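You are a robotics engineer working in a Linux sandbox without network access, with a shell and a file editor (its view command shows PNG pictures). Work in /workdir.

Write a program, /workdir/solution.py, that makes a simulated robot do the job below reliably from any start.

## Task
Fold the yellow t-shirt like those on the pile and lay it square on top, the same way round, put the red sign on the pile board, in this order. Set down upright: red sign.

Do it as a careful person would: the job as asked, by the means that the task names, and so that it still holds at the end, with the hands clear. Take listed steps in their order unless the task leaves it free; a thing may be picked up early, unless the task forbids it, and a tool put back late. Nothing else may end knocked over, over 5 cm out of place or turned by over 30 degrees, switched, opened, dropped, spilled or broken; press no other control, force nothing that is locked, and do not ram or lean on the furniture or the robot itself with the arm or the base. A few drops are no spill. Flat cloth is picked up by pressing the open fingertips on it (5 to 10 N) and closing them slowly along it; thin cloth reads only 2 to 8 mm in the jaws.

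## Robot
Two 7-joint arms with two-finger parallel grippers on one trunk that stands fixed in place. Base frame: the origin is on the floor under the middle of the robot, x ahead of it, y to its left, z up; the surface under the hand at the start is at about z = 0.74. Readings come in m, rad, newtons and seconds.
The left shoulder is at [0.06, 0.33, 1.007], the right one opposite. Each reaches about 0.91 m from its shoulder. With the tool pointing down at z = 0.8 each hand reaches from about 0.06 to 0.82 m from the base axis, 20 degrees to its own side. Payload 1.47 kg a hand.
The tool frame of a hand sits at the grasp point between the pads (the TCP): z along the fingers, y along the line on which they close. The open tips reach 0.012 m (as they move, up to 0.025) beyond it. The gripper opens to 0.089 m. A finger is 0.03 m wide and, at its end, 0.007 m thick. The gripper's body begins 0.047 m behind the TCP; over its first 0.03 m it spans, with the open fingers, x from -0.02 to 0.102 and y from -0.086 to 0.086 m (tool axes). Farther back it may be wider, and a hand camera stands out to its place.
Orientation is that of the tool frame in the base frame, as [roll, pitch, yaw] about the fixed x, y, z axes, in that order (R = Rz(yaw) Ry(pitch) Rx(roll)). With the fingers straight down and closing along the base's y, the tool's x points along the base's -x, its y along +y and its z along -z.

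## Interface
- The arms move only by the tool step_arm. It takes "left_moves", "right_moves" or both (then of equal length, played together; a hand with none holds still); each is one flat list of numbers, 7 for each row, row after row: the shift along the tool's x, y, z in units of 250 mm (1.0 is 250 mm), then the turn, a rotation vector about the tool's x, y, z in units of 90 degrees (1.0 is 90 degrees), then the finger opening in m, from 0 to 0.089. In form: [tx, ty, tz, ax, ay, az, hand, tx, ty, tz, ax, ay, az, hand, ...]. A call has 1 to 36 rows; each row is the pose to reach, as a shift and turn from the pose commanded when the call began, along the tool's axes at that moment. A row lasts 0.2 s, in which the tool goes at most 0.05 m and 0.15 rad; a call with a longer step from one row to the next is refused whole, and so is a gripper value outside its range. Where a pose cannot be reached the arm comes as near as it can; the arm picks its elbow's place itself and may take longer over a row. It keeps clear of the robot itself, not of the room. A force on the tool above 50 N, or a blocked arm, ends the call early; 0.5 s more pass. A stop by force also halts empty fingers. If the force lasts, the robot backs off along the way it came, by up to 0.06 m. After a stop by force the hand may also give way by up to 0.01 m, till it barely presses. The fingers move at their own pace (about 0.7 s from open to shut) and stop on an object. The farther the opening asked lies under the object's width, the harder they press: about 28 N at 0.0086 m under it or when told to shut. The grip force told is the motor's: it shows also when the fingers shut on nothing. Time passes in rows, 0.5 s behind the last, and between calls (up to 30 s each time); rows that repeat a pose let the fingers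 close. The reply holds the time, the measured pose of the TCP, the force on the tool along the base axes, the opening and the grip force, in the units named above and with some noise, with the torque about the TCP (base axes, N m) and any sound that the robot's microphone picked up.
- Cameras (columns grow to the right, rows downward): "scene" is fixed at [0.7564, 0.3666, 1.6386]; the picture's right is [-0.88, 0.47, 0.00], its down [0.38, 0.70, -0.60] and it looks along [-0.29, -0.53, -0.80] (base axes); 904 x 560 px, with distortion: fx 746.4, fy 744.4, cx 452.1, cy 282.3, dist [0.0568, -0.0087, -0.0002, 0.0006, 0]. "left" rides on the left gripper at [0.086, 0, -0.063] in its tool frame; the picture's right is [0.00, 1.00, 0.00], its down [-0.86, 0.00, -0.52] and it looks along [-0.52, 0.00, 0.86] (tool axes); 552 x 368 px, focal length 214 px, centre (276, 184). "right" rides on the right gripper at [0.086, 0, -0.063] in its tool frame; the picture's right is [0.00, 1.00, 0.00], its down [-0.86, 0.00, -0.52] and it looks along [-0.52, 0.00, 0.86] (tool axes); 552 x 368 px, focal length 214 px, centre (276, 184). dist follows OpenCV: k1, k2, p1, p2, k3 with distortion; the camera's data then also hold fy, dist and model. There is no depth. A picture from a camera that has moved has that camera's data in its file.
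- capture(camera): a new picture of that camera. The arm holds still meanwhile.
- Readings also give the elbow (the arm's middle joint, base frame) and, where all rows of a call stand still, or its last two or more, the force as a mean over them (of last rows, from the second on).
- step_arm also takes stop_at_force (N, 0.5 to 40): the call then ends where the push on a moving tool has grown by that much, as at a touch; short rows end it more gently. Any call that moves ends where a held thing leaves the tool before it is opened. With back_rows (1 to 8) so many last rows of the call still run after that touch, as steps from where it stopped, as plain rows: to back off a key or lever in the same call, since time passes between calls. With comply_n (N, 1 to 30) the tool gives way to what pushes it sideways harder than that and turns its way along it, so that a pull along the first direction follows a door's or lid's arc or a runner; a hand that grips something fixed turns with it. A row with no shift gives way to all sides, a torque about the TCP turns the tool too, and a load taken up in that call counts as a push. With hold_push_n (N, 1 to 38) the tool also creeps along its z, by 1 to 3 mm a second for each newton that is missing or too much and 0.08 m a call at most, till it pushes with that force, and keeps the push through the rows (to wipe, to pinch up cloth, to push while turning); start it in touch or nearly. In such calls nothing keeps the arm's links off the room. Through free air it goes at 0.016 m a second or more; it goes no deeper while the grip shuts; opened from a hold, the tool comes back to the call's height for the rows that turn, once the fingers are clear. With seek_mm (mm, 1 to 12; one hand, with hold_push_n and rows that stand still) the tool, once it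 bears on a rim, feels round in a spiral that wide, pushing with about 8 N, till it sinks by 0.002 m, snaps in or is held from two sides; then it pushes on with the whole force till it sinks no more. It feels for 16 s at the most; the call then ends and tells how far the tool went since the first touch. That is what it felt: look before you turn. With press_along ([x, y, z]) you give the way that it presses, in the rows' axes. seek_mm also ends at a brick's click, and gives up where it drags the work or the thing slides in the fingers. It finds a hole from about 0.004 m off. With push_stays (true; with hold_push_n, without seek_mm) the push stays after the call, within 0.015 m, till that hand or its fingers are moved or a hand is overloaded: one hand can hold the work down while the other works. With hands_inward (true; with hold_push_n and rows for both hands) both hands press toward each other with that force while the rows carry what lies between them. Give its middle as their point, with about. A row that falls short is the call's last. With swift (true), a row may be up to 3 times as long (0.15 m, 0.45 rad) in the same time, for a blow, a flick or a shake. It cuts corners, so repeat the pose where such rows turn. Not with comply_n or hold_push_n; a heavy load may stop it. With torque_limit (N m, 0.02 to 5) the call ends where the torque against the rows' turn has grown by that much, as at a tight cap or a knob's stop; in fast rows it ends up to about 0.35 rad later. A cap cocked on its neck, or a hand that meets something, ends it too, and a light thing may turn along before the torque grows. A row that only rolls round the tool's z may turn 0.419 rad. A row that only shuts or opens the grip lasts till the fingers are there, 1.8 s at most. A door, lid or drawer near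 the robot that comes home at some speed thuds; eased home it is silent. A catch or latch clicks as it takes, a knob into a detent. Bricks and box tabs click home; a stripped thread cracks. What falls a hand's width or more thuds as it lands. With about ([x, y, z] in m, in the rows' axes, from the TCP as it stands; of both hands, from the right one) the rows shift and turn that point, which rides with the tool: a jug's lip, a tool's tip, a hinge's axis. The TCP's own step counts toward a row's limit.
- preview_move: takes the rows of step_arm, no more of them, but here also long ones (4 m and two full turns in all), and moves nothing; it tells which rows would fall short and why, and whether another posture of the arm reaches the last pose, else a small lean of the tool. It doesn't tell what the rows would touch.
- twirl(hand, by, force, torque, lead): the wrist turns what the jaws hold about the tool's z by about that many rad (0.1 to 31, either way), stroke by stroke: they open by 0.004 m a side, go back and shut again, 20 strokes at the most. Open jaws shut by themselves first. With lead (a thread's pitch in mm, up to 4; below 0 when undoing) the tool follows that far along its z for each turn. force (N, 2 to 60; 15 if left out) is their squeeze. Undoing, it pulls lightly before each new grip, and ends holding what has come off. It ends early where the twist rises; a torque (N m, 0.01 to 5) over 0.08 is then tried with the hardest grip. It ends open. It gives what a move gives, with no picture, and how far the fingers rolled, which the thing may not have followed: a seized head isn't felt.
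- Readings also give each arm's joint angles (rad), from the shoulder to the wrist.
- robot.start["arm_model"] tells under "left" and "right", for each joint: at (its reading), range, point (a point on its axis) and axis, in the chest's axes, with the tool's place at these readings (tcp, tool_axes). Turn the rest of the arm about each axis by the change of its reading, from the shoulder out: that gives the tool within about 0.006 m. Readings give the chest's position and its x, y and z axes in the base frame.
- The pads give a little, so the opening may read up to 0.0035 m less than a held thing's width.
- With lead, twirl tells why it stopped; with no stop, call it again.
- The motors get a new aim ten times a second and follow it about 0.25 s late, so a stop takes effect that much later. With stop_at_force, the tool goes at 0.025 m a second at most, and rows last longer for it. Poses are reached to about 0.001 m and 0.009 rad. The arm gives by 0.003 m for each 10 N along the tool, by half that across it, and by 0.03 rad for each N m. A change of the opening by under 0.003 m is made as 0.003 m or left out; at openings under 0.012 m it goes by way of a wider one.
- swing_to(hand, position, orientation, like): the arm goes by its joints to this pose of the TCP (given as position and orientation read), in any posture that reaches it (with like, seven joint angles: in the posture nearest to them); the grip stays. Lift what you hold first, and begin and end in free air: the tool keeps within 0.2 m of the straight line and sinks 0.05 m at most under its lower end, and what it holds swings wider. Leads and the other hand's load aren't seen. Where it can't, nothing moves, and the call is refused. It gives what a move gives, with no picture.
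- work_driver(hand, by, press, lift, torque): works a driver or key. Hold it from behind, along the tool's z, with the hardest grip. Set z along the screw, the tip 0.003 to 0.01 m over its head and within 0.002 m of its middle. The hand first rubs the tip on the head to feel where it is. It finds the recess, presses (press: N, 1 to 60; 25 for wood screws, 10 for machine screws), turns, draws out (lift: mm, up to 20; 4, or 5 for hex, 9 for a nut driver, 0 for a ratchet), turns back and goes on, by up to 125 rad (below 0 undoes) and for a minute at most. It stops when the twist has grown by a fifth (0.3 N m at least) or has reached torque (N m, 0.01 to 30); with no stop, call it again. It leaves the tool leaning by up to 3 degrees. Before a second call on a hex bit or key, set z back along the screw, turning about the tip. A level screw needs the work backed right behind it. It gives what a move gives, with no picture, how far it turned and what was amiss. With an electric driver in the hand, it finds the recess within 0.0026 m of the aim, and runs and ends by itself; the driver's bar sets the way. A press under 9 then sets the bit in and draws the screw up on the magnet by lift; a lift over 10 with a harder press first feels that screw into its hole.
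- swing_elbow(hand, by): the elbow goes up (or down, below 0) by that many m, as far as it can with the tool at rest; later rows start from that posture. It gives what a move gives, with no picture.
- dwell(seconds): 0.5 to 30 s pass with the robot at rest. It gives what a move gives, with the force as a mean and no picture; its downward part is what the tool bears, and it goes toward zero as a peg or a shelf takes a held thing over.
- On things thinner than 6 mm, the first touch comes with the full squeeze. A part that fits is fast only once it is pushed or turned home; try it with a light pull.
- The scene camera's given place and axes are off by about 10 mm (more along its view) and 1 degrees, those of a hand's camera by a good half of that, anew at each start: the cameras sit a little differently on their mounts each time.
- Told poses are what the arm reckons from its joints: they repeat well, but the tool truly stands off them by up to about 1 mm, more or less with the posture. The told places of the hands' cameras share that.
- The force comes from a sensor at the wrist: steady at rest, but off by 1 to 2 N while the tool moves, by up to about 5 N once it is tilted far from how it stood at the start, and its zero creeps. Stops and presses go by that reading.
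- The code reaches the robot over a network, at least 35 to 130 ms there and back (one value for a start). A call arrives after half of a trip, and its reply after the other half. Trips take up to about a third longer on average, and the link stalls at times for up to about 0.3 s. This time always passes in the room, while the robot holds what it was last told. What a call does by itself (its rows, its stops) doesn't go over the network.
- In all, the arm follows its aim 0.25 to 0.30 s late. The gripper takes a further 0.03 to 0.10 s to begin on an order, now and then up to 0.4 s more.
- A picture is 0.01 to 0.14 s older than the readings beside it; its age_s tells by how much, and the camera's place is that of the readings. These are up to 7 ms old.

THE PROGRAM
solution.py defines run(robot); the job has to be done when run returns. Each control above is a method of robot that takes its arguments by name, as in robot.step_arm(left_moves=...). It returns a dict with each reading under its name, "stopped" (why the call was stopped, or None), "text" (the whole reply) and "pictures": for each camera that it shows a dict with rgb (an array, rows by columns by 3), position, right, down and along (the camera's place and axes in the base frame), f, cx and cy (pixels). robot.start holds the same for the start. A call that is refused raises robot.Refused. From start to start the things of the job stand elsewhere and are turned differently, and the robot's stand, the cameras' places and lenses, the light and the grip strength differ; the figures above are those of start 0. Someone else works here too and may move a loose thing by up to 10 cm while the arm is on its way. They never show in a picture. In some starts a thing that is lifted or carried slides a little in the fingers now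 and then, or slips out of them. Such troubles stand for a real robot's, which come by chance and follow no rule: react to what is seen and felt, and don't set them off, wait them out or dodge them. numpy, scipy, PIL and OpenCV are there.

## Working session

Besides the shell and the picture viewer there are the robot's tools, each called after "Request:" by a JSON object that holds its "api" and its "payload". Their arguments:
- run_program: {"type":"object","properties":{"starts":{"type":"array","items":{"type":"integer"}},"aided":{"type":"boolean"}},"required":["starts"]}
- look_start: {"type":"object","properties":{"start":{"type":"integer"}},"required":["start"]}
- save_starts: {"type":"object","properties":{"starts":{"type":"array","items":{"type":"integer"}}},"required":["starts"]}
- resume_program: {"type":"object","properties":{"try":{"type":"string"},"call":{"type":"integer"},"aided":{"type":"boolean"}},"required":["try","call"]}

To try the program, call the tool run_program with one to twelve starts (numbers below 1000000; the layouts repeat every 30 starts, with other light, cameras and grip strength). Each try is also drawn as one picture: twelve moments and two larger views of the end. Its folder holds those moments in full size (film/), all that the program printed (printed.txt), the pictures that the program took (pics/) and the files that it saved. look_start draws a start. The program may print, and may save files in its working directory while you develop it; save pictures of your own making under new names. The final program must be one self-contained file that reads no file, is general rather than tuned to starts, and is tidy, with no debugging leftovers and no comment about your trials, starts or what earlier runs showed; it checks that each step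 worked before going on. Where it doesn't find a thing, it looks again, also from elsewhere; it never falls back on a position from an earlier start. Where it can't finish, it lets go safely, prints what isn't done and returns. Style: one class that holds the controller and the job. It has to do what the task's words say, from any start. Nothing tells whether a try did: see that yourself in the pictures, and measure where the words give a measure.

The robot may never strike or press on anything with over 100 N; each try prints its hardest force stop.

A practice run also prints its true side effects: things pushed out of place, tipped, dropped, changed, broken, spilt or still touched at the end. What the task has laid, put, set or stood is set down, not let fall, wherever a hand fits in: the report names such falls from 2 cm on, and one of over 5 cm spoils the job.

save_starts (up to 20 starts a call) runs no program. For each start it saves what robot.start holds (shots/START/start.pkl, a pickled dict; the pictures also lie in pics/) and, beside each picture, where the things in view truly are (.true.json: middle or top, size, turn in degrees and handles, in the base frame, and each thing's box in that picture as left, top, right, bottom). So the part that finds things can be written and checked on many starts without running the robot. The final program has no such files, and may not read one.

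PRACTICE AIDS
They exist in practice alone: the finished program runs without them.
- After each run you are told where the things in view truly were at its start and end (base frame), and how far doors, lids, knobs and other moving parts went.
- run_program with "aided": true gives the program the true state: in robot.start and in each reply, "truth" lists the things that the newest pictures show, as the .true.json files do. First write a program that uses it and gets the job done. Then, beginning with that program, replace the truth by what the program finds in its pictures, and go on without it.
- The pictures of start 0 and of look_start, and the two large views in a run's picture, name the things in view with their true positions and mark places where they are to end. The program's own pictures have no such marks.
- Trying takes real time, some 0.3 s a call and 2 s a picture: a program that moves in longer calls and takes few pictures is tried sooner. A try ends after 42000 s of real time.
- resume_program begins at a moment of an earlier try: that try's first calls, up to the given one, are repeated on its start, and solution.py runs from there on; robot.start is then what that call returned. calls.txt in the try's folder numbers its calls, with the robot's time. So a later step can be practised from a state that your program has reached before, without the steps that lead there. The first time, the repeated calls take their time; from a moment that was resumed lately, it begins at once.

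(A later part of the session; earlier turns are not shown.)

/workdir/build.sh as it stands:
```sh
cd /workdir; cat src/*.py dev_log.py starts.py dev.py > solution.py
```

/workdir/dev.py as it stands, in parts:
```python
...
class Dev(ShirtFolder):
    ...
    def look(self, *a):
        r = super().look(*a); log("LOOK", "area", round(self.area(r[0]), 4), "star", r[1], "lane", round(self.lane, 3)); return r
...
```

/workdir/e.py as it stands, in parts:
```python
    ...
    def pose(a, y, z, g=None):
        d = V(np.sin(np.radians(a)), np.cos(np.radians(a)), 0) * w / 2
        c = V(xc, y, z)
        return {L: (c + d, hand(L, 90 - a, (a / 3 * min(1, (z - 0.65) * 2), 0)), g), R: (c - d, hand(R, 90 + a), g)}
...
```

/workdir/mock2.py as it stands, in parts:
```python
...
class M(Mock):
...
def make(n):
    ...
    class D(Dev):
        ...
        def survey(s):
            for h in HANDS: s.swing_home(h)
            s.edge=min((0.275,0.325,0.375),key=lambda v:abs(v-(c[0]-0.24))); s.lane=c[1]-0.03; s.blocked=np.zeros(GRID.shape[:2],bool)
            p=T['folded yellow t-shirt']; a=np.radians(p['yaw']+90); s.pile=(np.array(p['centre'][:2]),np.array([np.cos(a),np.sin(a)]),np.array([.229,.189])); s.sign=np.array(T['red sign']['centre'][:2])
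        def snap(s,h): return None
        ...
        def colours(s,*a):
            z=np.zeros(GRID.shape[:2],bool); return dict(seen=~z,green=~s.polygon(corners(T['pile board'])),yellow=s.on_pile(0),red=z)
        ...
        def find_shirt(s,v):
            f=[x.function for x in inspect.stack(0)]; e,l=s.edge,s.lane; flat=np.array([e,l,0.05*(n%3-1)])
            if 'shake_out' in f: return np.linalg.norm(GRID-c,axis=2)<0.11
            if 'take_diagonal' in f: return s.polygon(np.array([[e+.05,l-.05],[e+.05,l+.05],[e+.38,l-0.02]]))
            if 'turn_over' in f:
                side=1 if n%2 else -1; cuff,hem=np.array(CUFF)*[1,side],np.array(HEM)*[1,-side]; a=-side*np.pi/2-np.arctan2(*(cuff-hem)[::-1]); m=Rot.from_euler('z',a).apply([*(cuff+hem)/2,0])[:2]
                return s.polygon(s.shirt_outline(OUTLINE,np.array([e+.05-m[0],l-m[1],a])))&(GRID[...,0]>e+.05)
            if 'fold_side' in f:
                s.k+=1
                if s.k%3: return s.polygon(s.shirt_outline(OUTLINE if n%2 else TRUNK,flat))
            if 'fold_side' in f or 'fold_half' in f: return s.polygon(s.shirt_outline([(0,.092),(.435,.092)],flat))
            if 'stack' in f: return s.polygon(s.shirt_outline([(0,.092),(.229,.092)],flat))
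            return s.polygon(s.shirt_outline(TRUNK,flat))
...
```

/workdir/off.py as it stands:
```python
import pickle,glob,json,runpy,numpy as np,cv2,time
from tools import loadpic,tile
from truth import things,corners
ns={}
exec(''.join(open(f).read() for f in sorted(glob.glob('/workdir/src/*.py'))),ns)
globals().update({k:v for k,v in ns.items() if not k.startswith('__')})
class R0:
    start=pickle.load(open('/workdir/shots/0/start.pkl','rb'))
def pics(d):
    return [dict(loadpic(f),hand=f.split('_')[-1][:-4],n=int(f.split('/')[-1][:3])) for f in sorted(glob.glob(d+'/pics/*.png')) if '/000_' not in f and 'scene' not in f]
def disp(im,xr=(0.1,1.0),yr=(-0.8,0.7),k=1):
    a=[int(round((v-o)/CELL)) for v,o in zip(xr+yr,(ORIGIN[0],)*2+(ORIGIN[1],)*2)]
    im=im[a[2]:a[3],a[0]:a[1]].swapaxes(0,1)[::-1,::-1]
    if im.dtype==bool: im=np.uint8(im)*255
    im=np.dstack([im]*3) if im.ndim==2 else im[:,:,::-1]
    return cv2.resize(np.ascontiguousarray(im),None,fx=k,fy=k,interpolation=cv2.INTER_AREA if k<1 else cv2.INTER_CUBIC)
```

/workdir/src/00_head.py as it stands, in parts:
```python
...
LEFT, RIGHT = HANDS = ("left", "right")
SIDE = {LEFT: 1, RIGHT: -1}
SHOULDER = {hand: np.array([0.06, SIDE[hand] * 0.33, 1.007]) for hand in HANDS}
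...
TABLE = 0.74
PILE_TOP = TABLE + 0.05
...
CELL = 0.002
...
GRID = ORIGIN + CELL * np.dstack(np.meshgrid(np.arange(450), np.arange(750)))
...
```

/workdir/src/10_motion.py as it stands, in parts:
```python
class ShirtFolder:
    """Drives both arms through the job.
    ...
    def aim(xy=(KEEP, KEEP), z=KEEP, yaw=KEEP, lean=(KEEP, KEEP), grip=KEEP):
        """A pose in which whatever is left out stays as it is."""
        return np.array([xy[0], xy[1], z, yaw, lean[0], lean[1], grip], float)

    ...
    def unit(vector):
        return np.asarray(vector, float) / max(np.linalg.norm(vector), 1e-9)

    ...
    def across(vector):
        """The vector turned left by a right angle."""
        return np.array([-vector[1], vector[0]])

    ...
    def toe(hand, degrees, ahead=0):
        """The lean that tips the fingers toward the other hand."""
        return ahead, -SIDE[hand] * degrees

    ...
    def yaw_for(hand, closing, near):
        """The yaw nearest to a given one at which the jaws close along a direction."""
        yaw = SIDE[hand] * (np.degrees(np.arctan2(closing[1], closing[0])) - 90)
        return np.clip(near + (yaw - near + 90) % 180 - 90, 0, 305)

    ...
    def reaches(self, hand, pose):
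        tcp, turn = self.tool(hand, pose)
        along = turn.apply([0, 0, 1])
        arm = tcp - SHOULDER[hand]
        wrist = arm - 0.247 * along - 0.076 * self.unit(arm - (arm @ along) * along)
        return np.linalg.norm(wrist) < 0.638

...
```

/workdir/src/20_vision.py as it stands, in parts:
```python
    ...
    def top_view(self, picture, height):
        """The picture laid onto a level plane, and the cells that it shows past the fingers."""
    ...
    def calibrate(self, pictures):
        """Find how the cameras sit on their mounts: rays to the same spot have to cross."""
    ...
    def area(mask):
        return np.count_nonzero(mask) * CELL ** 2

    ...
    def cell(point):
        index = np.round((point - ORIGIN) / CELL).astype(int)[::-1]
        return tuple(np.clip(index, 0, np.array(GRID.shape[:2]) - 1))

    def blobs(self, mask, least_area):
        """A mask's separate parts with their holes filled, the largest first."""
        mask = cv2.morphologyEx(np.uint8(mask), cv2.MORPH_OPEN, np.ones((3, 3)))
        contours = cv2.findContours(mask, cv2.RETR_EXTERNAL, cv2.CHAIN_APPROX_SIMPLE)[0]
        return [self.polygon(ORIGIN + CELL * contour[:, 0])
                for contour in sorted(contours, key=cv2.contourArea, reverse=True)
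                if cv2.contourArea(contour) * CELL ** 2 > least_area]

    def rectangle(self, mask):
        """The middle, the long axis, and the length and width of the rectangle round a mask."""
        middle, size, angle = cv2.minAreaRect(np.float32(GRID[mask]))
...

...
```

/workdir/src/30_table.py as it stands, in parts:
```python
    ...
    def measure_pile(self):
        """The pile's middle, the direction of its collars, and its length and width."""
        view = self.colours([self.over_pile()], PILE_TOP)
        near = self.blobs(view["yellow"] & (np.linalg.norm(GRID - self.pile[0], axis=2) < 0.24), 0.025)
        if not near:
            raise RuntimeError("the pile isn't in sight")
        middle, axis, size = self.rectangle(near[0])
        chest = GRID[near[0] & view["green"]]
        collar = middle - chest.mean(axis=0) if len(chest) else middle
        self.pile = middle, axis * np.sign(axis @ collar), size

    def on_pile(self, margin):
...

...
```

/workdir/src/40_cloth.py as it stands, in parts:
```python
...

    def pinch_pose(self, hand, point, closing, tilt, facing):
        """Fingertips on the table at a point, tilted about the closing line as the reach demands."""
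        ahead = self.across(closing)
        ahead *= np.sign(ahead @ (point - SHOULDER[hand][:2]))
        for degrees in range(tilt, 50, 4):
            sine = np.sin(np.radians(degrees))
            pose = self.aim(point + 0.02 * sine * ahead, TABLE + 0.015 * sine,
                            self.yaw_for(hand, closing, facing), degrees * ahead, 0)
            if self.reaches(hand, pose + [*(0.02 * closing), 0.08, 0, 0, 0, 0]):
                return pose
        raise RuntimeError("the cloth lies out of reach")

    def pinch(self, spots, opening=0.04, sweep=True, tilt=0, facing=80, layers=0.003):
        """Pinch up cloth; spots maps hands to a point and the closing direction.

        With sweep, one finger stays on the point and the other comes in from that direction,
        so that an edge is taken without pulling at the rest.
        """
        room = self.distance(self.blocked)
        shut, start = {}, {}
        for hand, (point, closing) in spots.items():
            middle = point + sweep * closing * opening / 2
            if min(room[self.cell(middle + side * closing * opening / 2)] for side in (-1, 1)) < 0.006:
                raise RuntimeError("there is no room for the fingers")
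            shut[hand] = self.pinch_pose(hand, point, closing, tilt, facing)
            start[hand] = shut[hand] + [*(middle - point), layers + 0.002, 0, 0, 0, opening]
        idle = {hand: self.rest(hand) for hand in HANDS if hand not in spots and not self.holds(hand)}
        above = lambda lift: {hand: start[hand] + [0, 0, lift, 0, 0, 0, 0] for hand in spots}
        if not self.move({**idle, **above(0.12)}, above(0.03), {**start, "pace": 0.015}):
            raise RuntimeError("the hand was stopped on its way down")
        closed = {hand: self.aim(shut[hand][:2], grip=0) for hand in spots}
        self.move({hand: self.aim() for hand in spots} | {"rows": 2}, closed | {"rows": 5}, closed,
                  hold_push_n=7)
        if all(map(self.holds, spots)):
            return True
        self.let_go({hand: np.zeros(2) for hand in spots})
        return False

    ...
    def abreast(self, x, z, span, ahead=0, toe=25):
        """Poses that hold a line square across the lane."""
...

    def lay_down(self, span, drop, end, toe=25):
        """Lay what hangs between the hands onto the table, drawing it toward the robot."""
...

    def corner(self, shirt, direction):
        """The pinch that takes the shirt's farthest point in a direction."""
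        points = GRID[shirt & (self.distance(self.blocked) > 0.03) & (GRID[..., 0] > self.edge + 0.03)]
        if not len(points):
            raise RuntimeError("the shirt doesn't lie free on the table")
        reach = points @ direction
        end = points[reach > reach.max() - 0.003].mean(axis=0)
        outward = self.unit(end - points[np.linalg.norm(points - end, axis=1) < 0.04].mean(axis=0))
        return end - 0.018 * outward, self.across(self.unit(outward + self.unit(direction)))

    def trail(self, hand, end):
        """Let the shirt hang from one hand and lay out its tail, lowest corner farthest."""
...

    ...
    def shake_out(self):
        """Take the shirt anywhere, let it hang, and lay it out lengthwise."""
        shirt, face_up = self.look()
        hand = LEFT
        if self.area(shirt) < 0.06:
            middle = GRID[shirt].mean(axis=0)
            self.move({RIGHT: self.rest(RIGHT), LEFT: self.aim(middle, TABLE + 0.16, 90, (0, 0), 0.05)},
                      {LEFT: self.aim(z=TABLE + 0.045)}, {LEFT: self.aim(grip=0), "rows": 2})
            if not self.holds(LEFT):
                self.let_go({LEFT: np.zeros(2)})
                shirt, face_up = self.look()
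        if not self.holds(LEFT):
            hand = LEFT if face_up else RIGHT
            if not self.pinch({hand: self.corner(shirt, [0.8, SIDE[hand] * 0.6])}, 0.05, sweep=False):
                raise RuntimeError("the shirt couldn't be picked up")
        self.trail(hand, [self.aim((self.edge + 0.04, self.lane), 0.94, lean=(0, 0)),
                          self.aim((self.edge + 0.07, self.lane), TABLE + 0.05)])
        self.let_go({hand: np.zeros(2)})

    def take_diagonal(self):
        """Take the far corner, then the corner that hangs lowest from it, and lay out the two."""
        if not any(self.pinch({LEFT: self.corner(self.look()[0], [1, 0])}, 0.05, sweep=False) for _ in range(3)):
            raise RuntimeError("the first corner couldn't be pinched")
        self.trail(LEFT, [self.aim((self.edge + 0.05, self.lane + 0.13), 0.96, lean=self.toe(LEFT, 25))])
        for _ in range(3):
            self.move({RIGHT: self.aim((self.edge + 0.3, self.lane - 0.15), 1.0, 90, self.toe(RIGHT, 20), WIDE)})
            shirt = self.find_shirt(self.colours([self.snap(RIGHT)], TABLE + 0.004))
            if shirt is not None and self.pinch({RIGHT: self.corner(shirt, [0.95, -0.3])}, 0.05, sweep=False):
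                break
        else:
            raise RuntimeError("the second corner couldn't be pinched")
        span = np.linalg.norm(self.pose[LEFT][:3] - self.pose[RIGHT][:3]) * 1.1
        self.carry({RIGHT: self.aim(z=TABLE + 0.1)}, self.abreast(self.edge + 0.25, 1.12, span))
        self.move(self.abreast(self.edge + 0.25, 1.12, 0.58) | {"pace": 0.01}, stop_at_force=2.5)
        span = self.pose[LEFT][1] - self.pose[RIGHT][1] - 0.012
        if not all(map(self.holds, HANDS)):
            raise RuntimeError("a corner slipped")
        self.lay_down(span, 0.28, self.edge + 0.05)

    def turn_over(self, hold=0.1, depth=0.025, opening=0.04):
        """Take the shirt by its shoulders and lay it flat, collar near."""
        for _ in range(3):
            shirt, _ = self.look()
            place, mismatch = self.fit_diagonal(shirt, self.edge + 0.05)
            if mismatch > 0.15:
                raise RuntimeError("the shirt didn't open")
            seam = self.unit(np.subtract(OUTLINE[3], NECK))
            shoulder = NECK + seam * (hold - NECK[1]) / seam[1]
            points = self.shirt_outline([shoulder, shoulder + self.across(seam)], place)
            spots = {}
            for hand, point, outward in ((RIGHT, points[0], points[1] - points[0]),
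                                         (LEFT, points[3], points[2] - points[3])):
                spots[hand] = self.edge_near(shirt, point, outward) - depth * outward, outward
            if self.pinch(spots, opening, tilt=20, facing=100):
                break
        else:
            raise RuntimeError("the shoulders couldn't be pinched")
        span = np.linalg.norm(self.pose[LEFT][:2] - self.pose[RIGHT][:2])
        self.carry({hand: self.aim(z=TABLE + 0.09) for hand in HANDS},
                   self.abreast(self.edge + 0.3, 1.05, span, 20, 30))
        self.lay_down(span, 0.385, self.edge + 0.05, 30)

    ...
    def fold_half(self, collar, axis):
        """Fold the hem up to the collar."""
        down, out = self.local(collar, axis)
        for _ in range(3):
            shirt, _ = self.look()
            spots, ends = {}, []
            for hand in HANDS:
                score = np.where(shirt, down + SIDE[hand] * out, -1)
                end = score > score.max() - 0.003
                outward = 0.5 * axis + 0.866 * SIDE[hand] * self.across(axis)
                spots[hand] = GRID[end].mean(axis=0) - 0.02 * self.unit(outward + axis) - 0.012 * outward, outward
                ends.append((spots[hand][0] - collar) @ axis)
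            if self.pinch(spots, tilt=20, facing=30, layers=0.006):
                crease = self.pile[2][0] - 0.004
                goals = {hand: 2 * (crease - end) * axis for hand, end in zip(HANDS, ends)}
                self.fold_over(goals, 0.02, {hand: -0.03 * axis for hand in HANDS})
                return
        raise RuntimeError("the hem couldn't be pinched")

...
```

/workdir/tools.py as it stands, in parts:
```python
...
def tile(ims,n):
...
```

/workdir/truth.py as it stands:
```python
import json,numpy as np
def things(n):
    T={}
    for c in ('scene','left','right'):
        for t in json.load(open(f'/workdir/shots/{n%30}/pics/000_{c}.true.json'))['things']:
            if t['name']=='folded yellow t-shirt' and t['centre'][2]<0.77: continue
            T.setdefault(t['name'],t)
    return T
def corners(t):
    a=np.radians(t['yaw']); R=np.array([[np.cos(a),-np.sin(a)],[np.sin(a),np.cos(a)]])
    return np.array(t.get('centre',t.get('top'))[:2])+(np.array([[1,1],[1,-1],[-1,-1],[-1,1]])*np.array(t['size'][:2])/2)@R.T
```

```bash
cd /workdir && python - <<'E'
import re
p='src/40_cloth.py'; s=open(p).read()
s=s.replace('''    def corner(self, shirt, direction):
        """The pinch that takes the shirt's farthest point in a direction."""''','''    def corner(self, hand, shirt, direction):
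        """The pinch that takes the shirt's farthest point in a direction."""''')
s=s.replace('''        return end - 0.018 * outward, self.across(self.unit(outward + self.unit(direction)))''',
'''        ahead = self.unit(outward + 2 * self.unit(end - SHOULDER[hand][:2]))
        return {hand: (end - 0.018 * outward, self.across(ahead))}''')
s=s.replace("self.pinch({hand: self.corner(shirt, [0.8, SIDE[hand] * 0.6])}, 0.05","self.pinch(self.corner(hand, shirt, [0.8, SIDE[hand] * 0.6]), 0.05")
s=s.replace("self.pinch({LEFT: self.corner(self.look()[0], [1, 0])}, 0.05","self.pinch(self.corner(LEFT, self.look()[0], [1, 0]), 0.05")
s=s.replace("self.pinch({RIGHT: self.corner(shirt, [0.95, -0.3])}, 0.05","self.pinch(self.corner(RIGHT, shirt, [0.95, -0.3]), 0.05")
s=s.replace("self.trail(LEFT, [self.aim((self.edge + 0.05, self.lane + 0.13), 0.96, lean=self.toe(LEFT, 25))])","self.trail(LEFT, [self.aim((0.33, self.lane + 0.11), 0.96, lean=self.toe(LEFT, 25))])")
s=s.replace("self.move({RIGHT: self.aim((self.edge + 0.3, self.lane - 0.15), 1.0,","self.move({RIGHT: self.aim((0.59, self.lane - 0.15), 1.0,")
s=s.replace('''self.abreast(self.edge + 0.3, 1.05, span, 20, 30))
        self.lay_down(span, 0.385, self.edge + 0.05, 30)''','''self.abreast(self.edge + 0.3, 1.05, span, 20, 35))
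        self.lay_down(span, 0.385, self.edge + 0.05, 35)''')
open(p,'w').write(s)
p='mock2.py'; s=open(p).read()
s=s.replace("[e+.38,l-0.02]","[e+.38 if s.pose[LEFT][6]>0.01 else .69,l-0.02]")
open(p,'w').write(s)
E
sh build.sh && python mock2.py 0 3 6 8 12 18 19 21 24 29 5 11
cat > a.py <<'E'
from off import *
import traceback
ims=[]
for n in (0,3,5,6,8,11,12,18,19,21,24,29):
    P=pics(f'runs/007_start{n}')
    class B(ShirtFolder):
        def move(s,*a,**k): return True
        def swing_home(s,h): pass
        def snap(s,h):
            for p in s.q:
                if p['hand']==h: s.q=[x for x in s.q if x is not p]; return p
        def over_pile(s): return [p for p in P if p['n']==30][0]
    b=B(R0); b.q=list(P)
    T=things(n)
    try:
        b.survey()
        p=T['folded yellow t-shirt']
        print(n,'edge',round(b.edge,3),'lane',round(b.lane,3),'pile',np.round(b.pile[0]-p['centre'][:2],4),round(np.degrees(np.arctan2(*b.pile[1][::-1]))-p['yaw']-90,1),b.pile[2].round(3))
    except Exception: traceback.print_exc(); continue
    v=b.colours(P[:10],TABLE); im=np.zeros(GRID.shape[:2]+(3,),np.uint8); im[v['green']]=(0,90,0); im[v['yellow']]=(220,200,0); im[b.blocked]=(120,120,255); im[v['red']]=(255,0,0); im[b.cell(np.array([0.5,b.lane]))[0]]=255
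    ims.append(disp(im,k=0.6))
cv2.imwrite('v/a.png',tile(ims,3))
E
python a.py
```

```text
0 192 0.027 carry/fold_over/fold_half 0.637 let_go/let_go/fold_over 
3 190 0.022 carry/turn_over/job 0.637 pinch/pinch/take_diagonal 
6 193 0.001 carry/turn_over/job 0.637 carry/stack/job 
8 108 0.171 carry/trail/shake_out 0.637 pinch/pinch/take_diagonal 
12 108 0.171 carry/trail/shake_out 0.637 pinch/pinch/take_diagonal 
18 187 0.027 carry/fold_over/fold_half 0.635 let_go/let_go/fold_over 
19 194 0.027 carry/fold_over/fold_half 0.638 let_go/let_go/stack 
21 195 0.022 carry/turn_over/job 0.638 carry/stack/job 
24 187 0.017 carry/turn_over/job 0.637 carry/fold_over/fold_side 
29 194 0.027 carry/fold_over/fold_half 0.637 let_go/let_go/stack 
5 192 0.027 carry/fold_over/fold_half 0.637 carry/stack/job 
11 187 0.027 carry/fold_over/fold_half 0.635 let_go/let_go/fold_over 
['TROUBLE the cloth lies out of reach\n', 'TROUBLE the cloth lies out of reach\n', 'TROUBLE the cloth lies out of reach\n', 'TROUBLE the cloth lies out of reach\n']Traceback (most recent call last):
  File "/workdir/a.py", line 16, in <module>
    b.survey()
    ~~~~~~~~^^
  File "<string>", line 356, in survey
  File "<string>", line 378, in measure_pile
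RuntimeError: the pile isn't in sight
Traceback (most recent call last):
  File "/workdir/a.py", line 16, in <module>
    b.survey()
    ~~~~~~~~^^
  File "<string>", line 356, in survey
  File "<string>", line 378, in measure_pile
RuntimeError: the pile isn't in sight
Traceback (most recent call last):
  File "/workdir/a.py", line 16, in <module>
    b.survey()
    ~~~~~~~~^^
  File "<string>", line 356, in survey
  File "<string>", line 378, in measure_pile
RuntimeError: the pile isn't in sight
Traceback (most recent call last):
  File "/workdir/a.py", line 16, in <module>
    b.survey()
    ~~~~~~~~^^
  File "<string>", line 356, in survey
  File "<string>", line 378, in measure_pile
RuntimeError: the pile isn't in sight
Traceback (most recent call last):
  File "/workdir/a.py", line 16, in <module>
    b.survey()
    ~~~~~~~~^^
  File "<string>", line 356, in survey
  File "<string>", line 378, in measure_pile
RuntimeError: the pile isn't in sight
Traceback (most recent call last):
  File "/workdir/a.py", line 16, in <module>
    b.survey()
    ~~~~~~~~^^
  File "<string>", line 356, in survey
  File "<string>", line 378, in measure_pile
RuntimeError: the pile isn't in sight
Traceback (most recent call last):
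  File "/workdir/a.py", line 16, in <module>
    b.survey()
    ~~~~~~~~^^
  File "<string>", line 356, in survey
  File "<string>", line 378, in measure_pile
RuntimeError: the pile isn't in sight
Traceback (most recent call last):
  File "/workdir/a.py", line 16, in <module>
    b.survey()
    ~~~~~~~~^^
  File "<string>", line 356, in survey
  File "<string>", line 378, in measure_pile
RuntimeError: the pile isn't in sight
Traceback (most recent call last):
  File "/workdir/a.py", line 16, in <module>
    b.survey()
    ~~~~~~~~^^
  File "<string>", line 356, in survey
  File "<string>", line 378, in measure_pile
RuntimeError: the pile isn't in sight
Traceback (most recent call last):
  File "/workdir/a.py", line 16, in <module>
    b.survey()
    ~~~~~~~~^^
  File "<string>", line 356, in survey
  File "<string>", line 378, in measure_pile
RuntimeError: the pile isn't in sight
Traceback (most recent call last):
  File "/workdir/a.py", line 16, in <module>
    b.survey()
    ~~~~~~~~^^
  File "<string>", line 356, in survey
  File "<string>", line 378, in measure_pile
RuntimeError: the pile isn't in sight
Traceback (most recent call last):
  File "/workdir/a.py", line 16, in <module>
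    b.survey()
    ~~~~~~~~^^
  File "<string>", line 356, in survey
  File "<string>", line 378, in measure_pile
RuntimeError: the pile isn't in sight
Traceback (most recent call last):
  File "/workdir/a.py", line 22, in <module>
    cv2.imwrite('v/a.png',tile(ims,3))
                          ~~~~^^^^^^^
  File "/workdir/tools.py", line 30, in tile
    h=max(i.shape[0] for i in ims); w=max(i.shape[1] for i in ims)
ValueError: max() iterable argument is empty
```

```bash
cd /workdir && cat > a.py <<'E'
from off import *
import traceback
ims=[]
for n in (0,3,5,6,8,11,12,18,19,21,24,29):
    P=pics(f'runs/007_start{n}')
    class B(ShirtFolder):
        def move(s,*a,**k): return True
        def swing_home(s,h): pass
        def snap(s,h):
            for p in s.q:
                if p['hand']==h: s.q=[x for x in s.q if x is not p]; return p
        def over_pile(s): return [p for p in P if p['n']==30][0]
    b=B(R0); b.q=list(P)
    T=things(n)
    try:
        b.survey()
    except Exception as e: print(e)
    p=T['folded yellow t-shirt']
    print(n,'edge',round(b.edge,3),'lane',round(b.lane,3),'pile',np.round(b.pile[0]-p['centre'][:2],4),round(np.degrees(np.arctan2(*b.pile[1][::-1]))-p['yaw']-90,1),b.pile[2].round(3))
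    v=b.colours(P[:10],TABLE); im=np.zeros(GRID.shape[:2]+(3,),np.uint8); im[v['green']]=(0,90,0); im[v['yellow']]=(220,200,0); im[b.blocked]=(120,120,255); im[v['red']]=(255,0,0); im[b.cell(np.array([0.5,b.lane]))[0]]=255
    ims.append(disp(im,k=0.6))
cv2.imwrite('v/a.png',tile(ims,3))
E
python a.py
```

```text
the pile isn't in sight
0 edge 0.336 lane 0.018 pile [ 0.003  -0.0208] 179.7 [0.242 0.205]
the pile isn't in sight
3 edge 0.334 lane 0.102 pile [ 0.006 -0.012] -2.0 [0.24  0.204]
the pile isn't in sight
5 edge 0.284 lane 0.028 pile [ 0.0036 -0.0178] 1.8 [0.237 0.199]
the pile isn't in sight
6 edge 0.286 lane 0.072 pile [ 0.0008 -0.0179] 180.1 [0.242 0.206]
the pile isn't in sight
8 edge 0.39 lane 0.088 pile [ 0.015 -0.005] 181.0 [0.254 0.206]
the pile isn't in sight
11 edge 0.284 lane 0.072 pile [ 0.005  -0.0119] 1.1 [0.238 0.2  ]
the pile isn't in sight
12 edge 0.39 lane 0.102 pile [ 0.0079 -0.0093] 180.7 [0.249 0.204]
the pile isn't in sight
18 edge 0.284 lane 0.028 pile [ 0.0046 -0.0162] 0.4 [0.229 0.208]
the pile isn't in sight
19 edge 0.288 lane 0.058 pile [ 0.0053 -0.0104] -2.1 [0.235 0.207]
the pile isn't in sight
21 edge 0.286 lane 0.056 pile [-0.0001 -0.0206] 179.8 [0.237 0.203]
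the pile isn't in sight
24 edge 0.284 lane 0.128 pile [-0.0007 -0.0038] -0.8 [0.237 0.206]
the pile isn't in sight
29 edge 0.284 lane 0.058 pile [ 0.0041 -0.0166] -1.0 [0.237 0.208]
```

View /workdir/v/a.png

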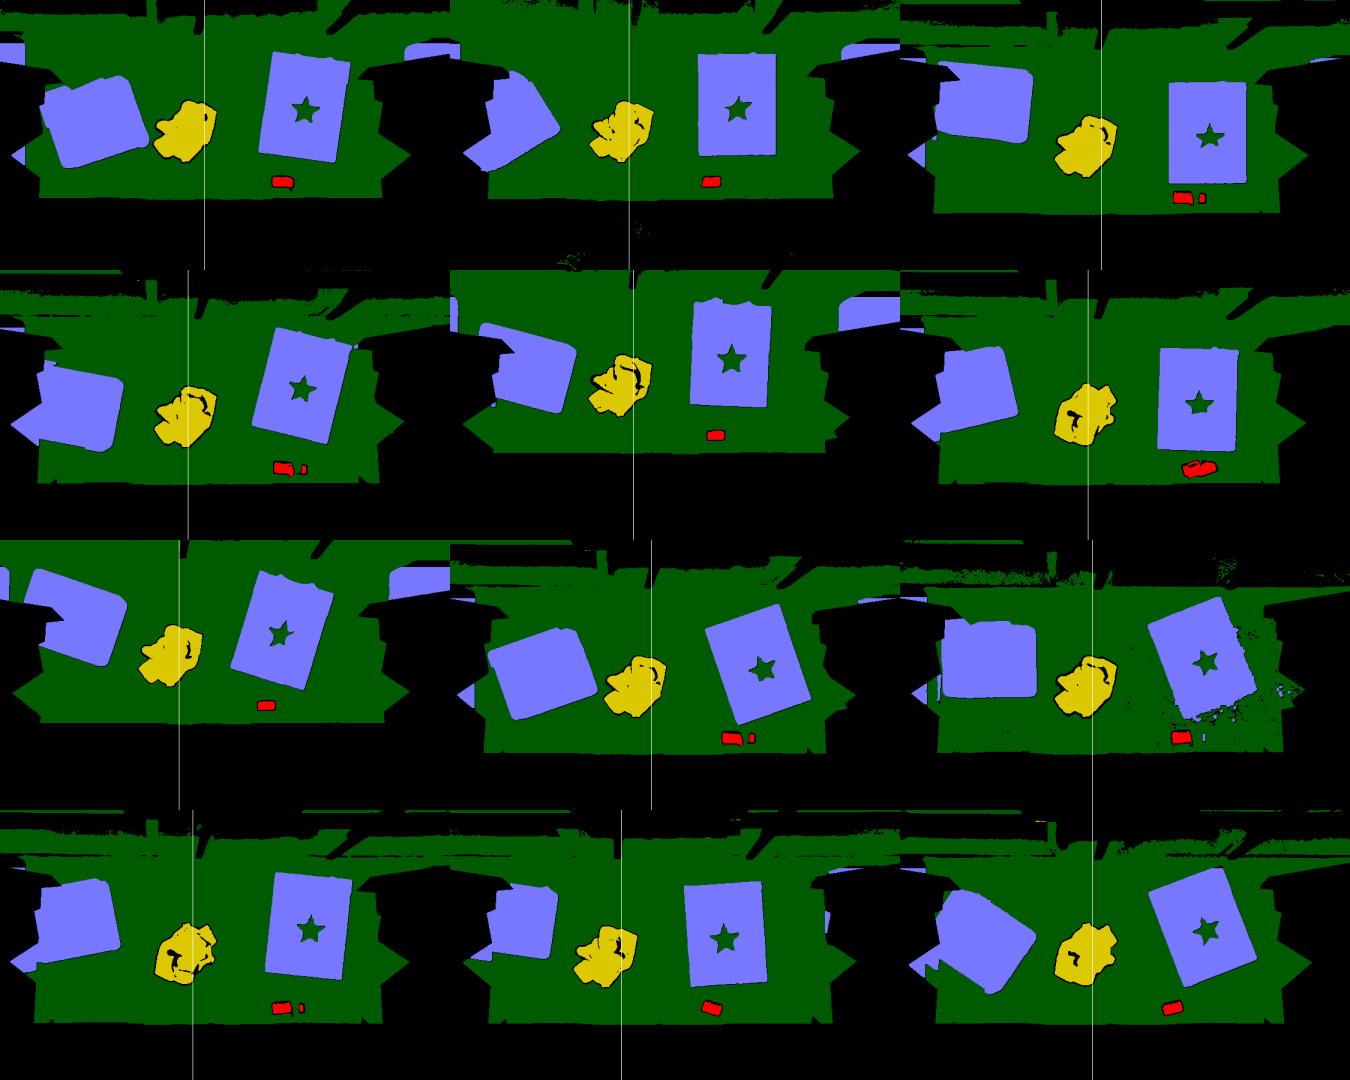

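```bash
cd /workdir && cat > b.py <<'E'
from off import *
P=pics('runs/007_start0'); b=ShirtFolder(R0)
ims=[]
for p in P:
    if p['n'] in (27,30,33):
        ims.append(np.ascontiguousarray(p['rgb'][:,:,::-1])); v=b.colours([p],PILE_TOP); ims.append(disp(v['yellow'],k=0.7))
        print(p['n'],p['position'],[b.area(x) for x in b.blobs(v['yellow'],0.001)])
cv2.imwrite('v/a.png',tile(ims,2))
E
python b.py
```

```text
27 [ 0.4228 -0.1532  1.1063] [np.float64(0.026359999999999998), np.float64(0.025811999999999998)]
30 [ 0.5506 -0.0685  1.1627] [np.float64(0.0215), np.float64(0.011779999999999999)]
33 [ 0.62   -0.2987  1.1133] [np.float64(0.028131999999999997)]
```

View /workdir/v/a.png

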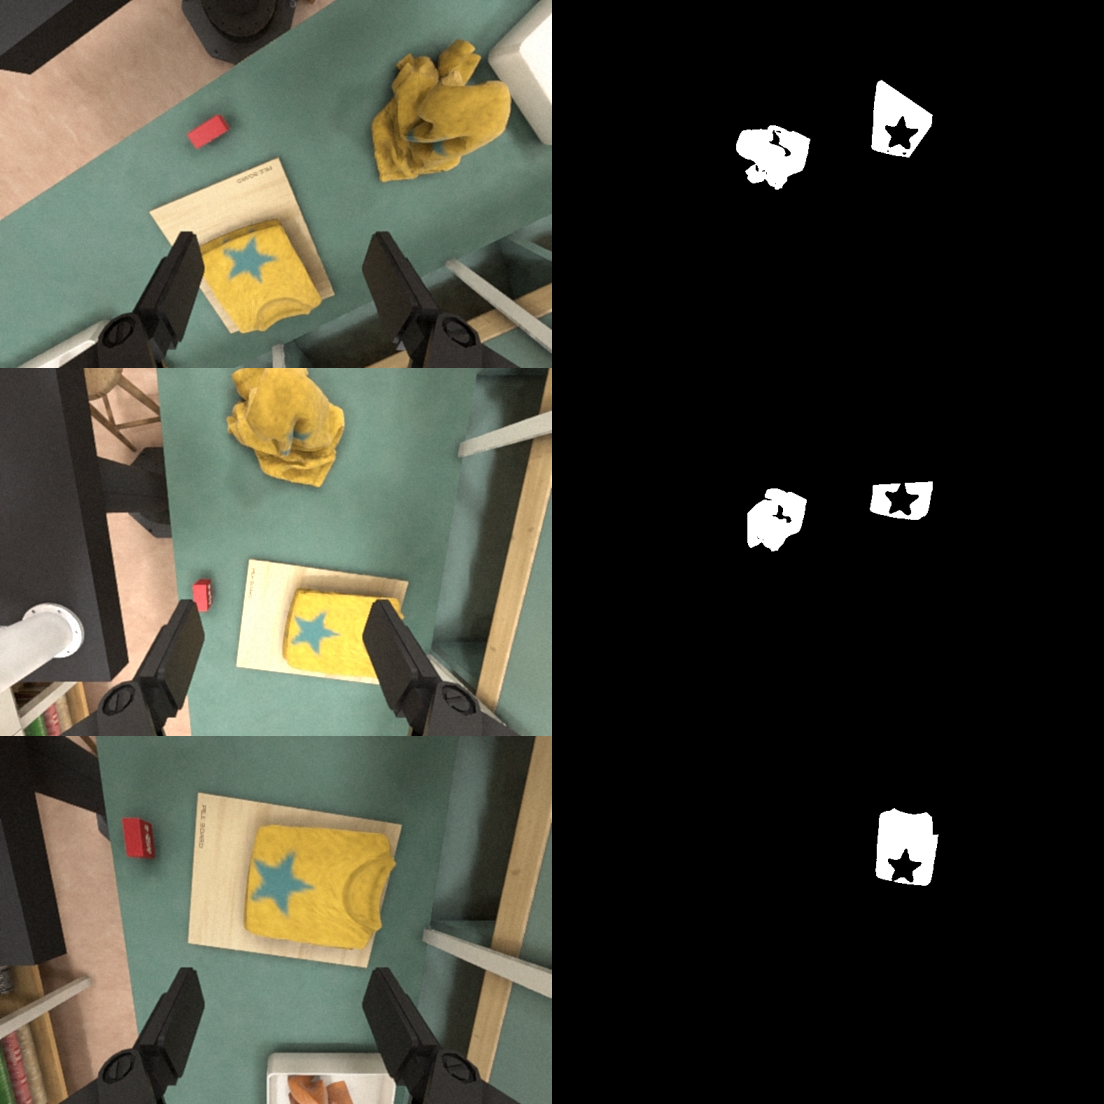

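```bash
cd /workdir && python - <<'E'
p='src/30_table.py'; s=open(p).read()
s=s.replace('''< 0.24), 0.025)''','''< 0.2), 0.018)''')
s=s.replace('''        middle, axis, size = self.rectangle(near[0])
        chest = GRID[near[0] & view["green"]]
''','''        middle, axis, size = self.pile = self.rectangle(near[0])
        chest = GRID[self.on_pile(-0.02) & view["green"]]
''')
open(p,'w').write(s)
E
sed -i "s/p\['n'\]==30/p['n']==33/" a.py; python a.py; python - <<'E'
from off import *
print(things(0)['folded yellow t-shirt'])
E
cat > b.py <<'E'
from off import *
ims=[]
for n in (0,3,5,6):
    P=pics(f'runs/007_start{n}'); b=ShirtFolder(R0); b.calibrate(P[:10])
    p=[p for p in P if p['n']==33][0]
    im=b.top_view(p,PILE_TOP)[0]; T=things(n)['folded yellow t-shirt']; c=T['centre']
    im=disp(im,(c[0]-.2,c[0]+.16),(c[1]-.16,c[1]+.16),k=4)
    pts=np.array([[ (c[1]+.16-y)/CELL*4,(c[0]+.16-x)/CELL*4] for x,y in corners(T)])
    cv2.polylines(im,[np.int32(pts)],True,(0,0,255),1); ims.append(im)
cv2.imwrite('v/a.png',tile(ims,2))
E
python b.py
```

```text
0 edge 0.336 lane 0.018 pile [-0.0055  0.0023] -0.1 [0.213 0.176]
the pile isn't in sight
3 edge 0.334 lane 0.102 pile [ 0.006 -0.012] -2.0 [0.24  0.204]
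5 edge 0.284 lane 0.028 pile [-0.0001  0.0006] 0.2 [0.206 0.174]
6 edge 0.286 lane 0.072 pile [-0.0038  0.0034] 0.7 [0.211 0.176]
8 edge 0.39 lane 0.088 pile [-0.0111 -0.0017] -0.2 [0.212 0.179]
11 edge 0.284 lane 0.072 pile [-0. -0.] 0.0 [0.206 0.176]
the pile isn't in sight
12 edge 0.39 lane 0.102 pile [ 0.0079 -0.0093] 180.7 [0.249 0.204]
18 edge 0.284 lane 0.028 pile [-0.0013  0.0007] 0.4 [0.21  0.178]
the pile isn't in sight
19 edge 0.288 lane 0.058 pile [ 0.0053 -0.0104] -2.1 [0.235 0.207]
the pile isn't in sight
21 edge 0.286 lane 0.056 pile [-0.0001 -0.0206] 179.8 [0.237 0.203]
24 edge 0.284 lane 0.128 pile [-0.0012 -0.0027] -0.8 [0.211 0.186]
29 edge 0.284 lane 0.058 pile [-0.0028 -0.0045] -0.8 [0.213 0.179]
{'name': 'folded yellow t-shirt', 'centre': [0.684, -0.316, 0.78], 'size': [0.189, 0.229, 0.021], 'yaw': -97.0, 'tilt': 0, 'foot_top_z': [0.77, 0.79], 'box': [192, 216, 361, 347]}
```

View /workdir/v/a.png

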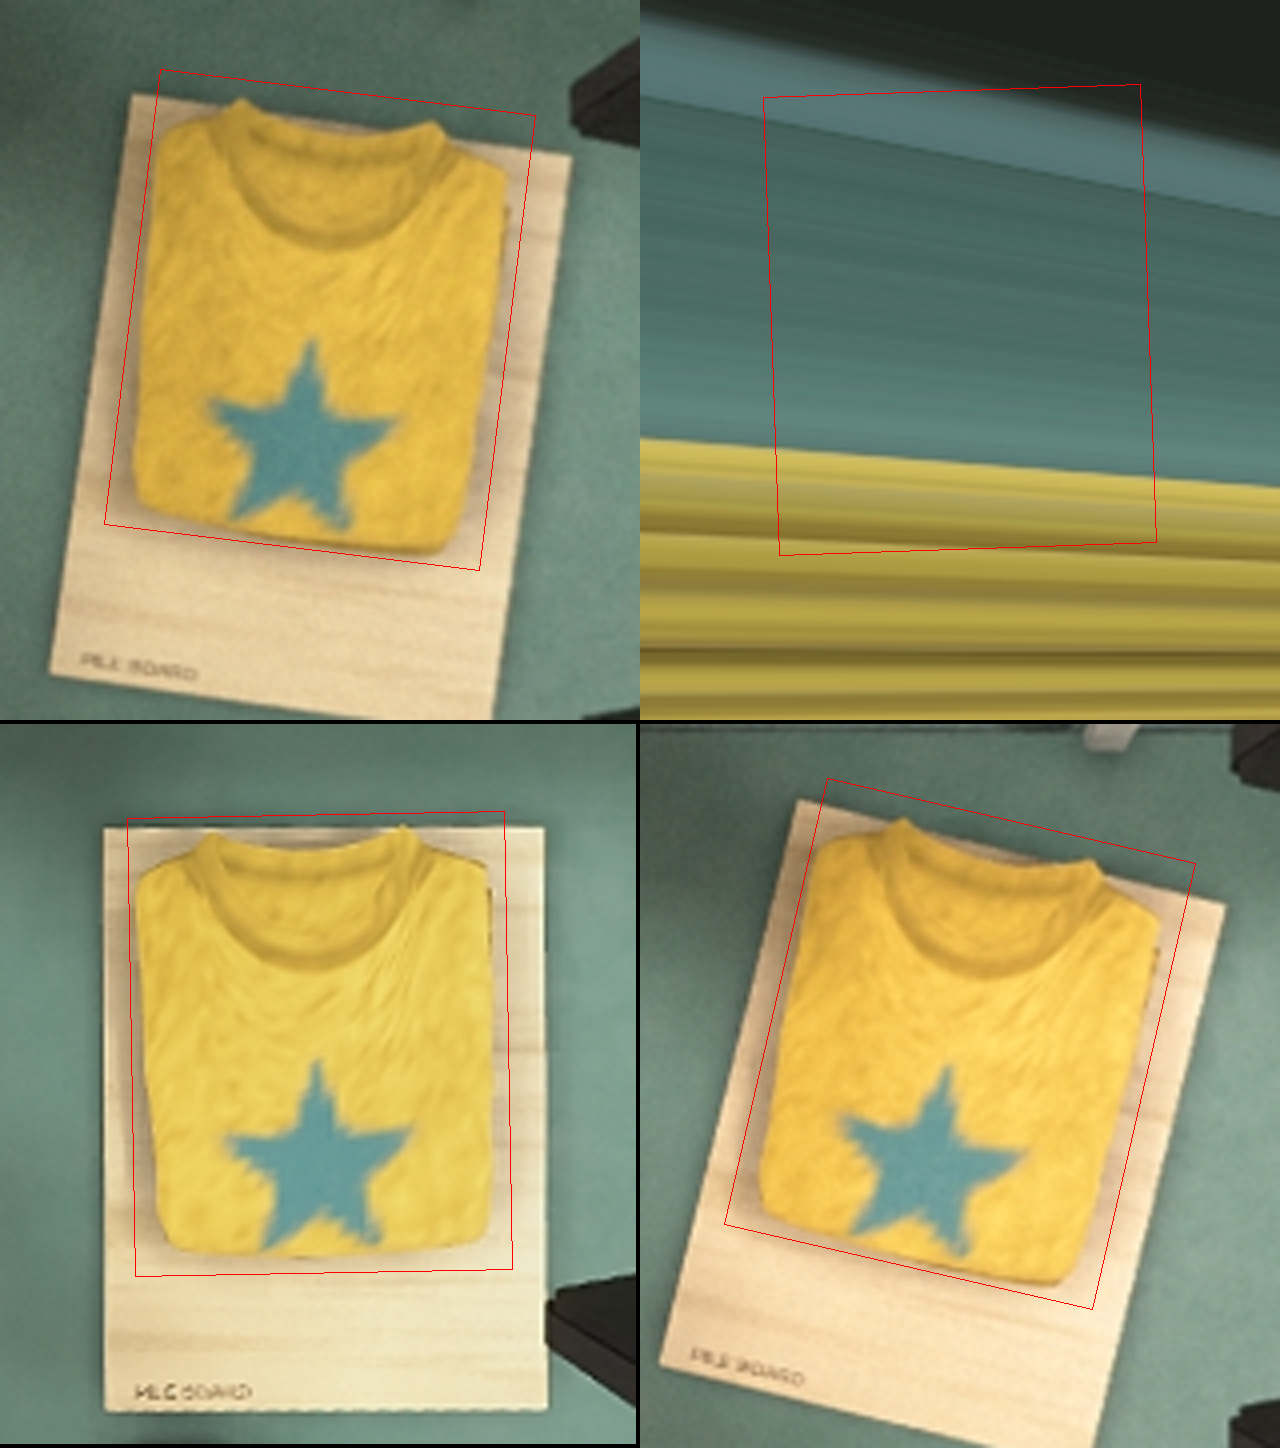

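```bash
cd /workdir && python - <<'E'
p='src/40_cloth.py'; s=open(p).read()
a=s.index("    def pinch_pose"); b=s.index("    def pinch(self")
s=s[:a]+'''    def pinch_pose(self, hand, point, wanted, tilt, facing):
        """Fingertips on the table at a point, and their closing direction.

        As the reach demands, the hand is tilted about its closing line, and then turned.
        """
        for turn in np.radians([0, 15, -15, 30, -30, 45, -45, 60, -60]):
            closing = np.cos(turn) * wanted + np.sin(turn) * self.across(wanted)
            ahead = self.across(closing)
            ahead *= np.sign(ahead @ (point - SHOULDER[hand][:2]))
            for degrees in range(tilt, 50, 4):
                sine = np.sin(np.radians(degrees))
                pose = self.aim(point + 0.02 * sine * ahead, TABLE + 0.015 * sine,
                                self.yaw_for(hand, closing, facing), degrees * ahead, 0)
                if self.reaches(hand, pose + [*(0.02 * closing), 0.03, 0, 0, 0, 0]):
                    return pose, closing
        raise RuntimeError("the cloth lies out of reach")

'''+s[b:]
s=s.replace('''            middle = point + sweep * closing * opening / 2
''','''            shut[hand], closing = self.pinch_pose(hand, point, closing, tilt, facing)
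            middle = point + sweep * closing * opening / 2
''').replace('''            shut[hand] = self.pinch_pose(hand, point, closing, tilt, facing)
''','')
s=s.replace("crease = self.pile[2][0] - 0.004","crease = self.pile[2][0]")
open(p,'w').write(s)
p='src/30_table.py'; s=open(p).read()
s=s.replace("view = self.colours([self.over_pile()], PILE_TOP)","view = self.colours([self.over_pile()], PILE_TOP - 0.01)")
open(p,'w').write(s)
E
sed -i 's/np.array(\[.229,.189\])/np.array([.217,.181])/' mock2.py; sh build.sh && python mock2.py 0 3 6 8 12 18 19 21 24 29 5 11
```

```text
0 192 0.027 carry/fold_over/fold_half 0.637 let_go/let_go/fold_over 
3 189 0.022 carry/turn_over/job 0.637 pinch/pinch/take_diagonal 
6 192 0.001 carry/turn_over/job 0.638 carry/stack/job 
8 188 0.018 carry/turn_over/job 0.638 let_go/let_go/fold_over 
12 194 0.029 carry/fold_over/fold_half 0.638 pinch/pinch/fold_side 
18 187 0.027 carry/fold_over/fold_half 0.635 let_go/let_go/fold_over 
19 194 0.027 carry/fold_over/fold_half 0.638 carry/fold_over/fold_side 
21 194 0.022 carry/turn_over/job 0.638 carry/stack/job 
24 187 0.017 carry/turn_over/job 0.637 carry/fold_over/fold_side 
29 194 0.027 carry/fold_over/fold_half 0.637 carry/stack/job 
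5 192 0.027 carry/fold_over/fold_half 0.637 carry/stack/job 
11 187 0.027 carry/fold_over/fold_half 0.635 let_go/let_go/fold_over 
[]
```

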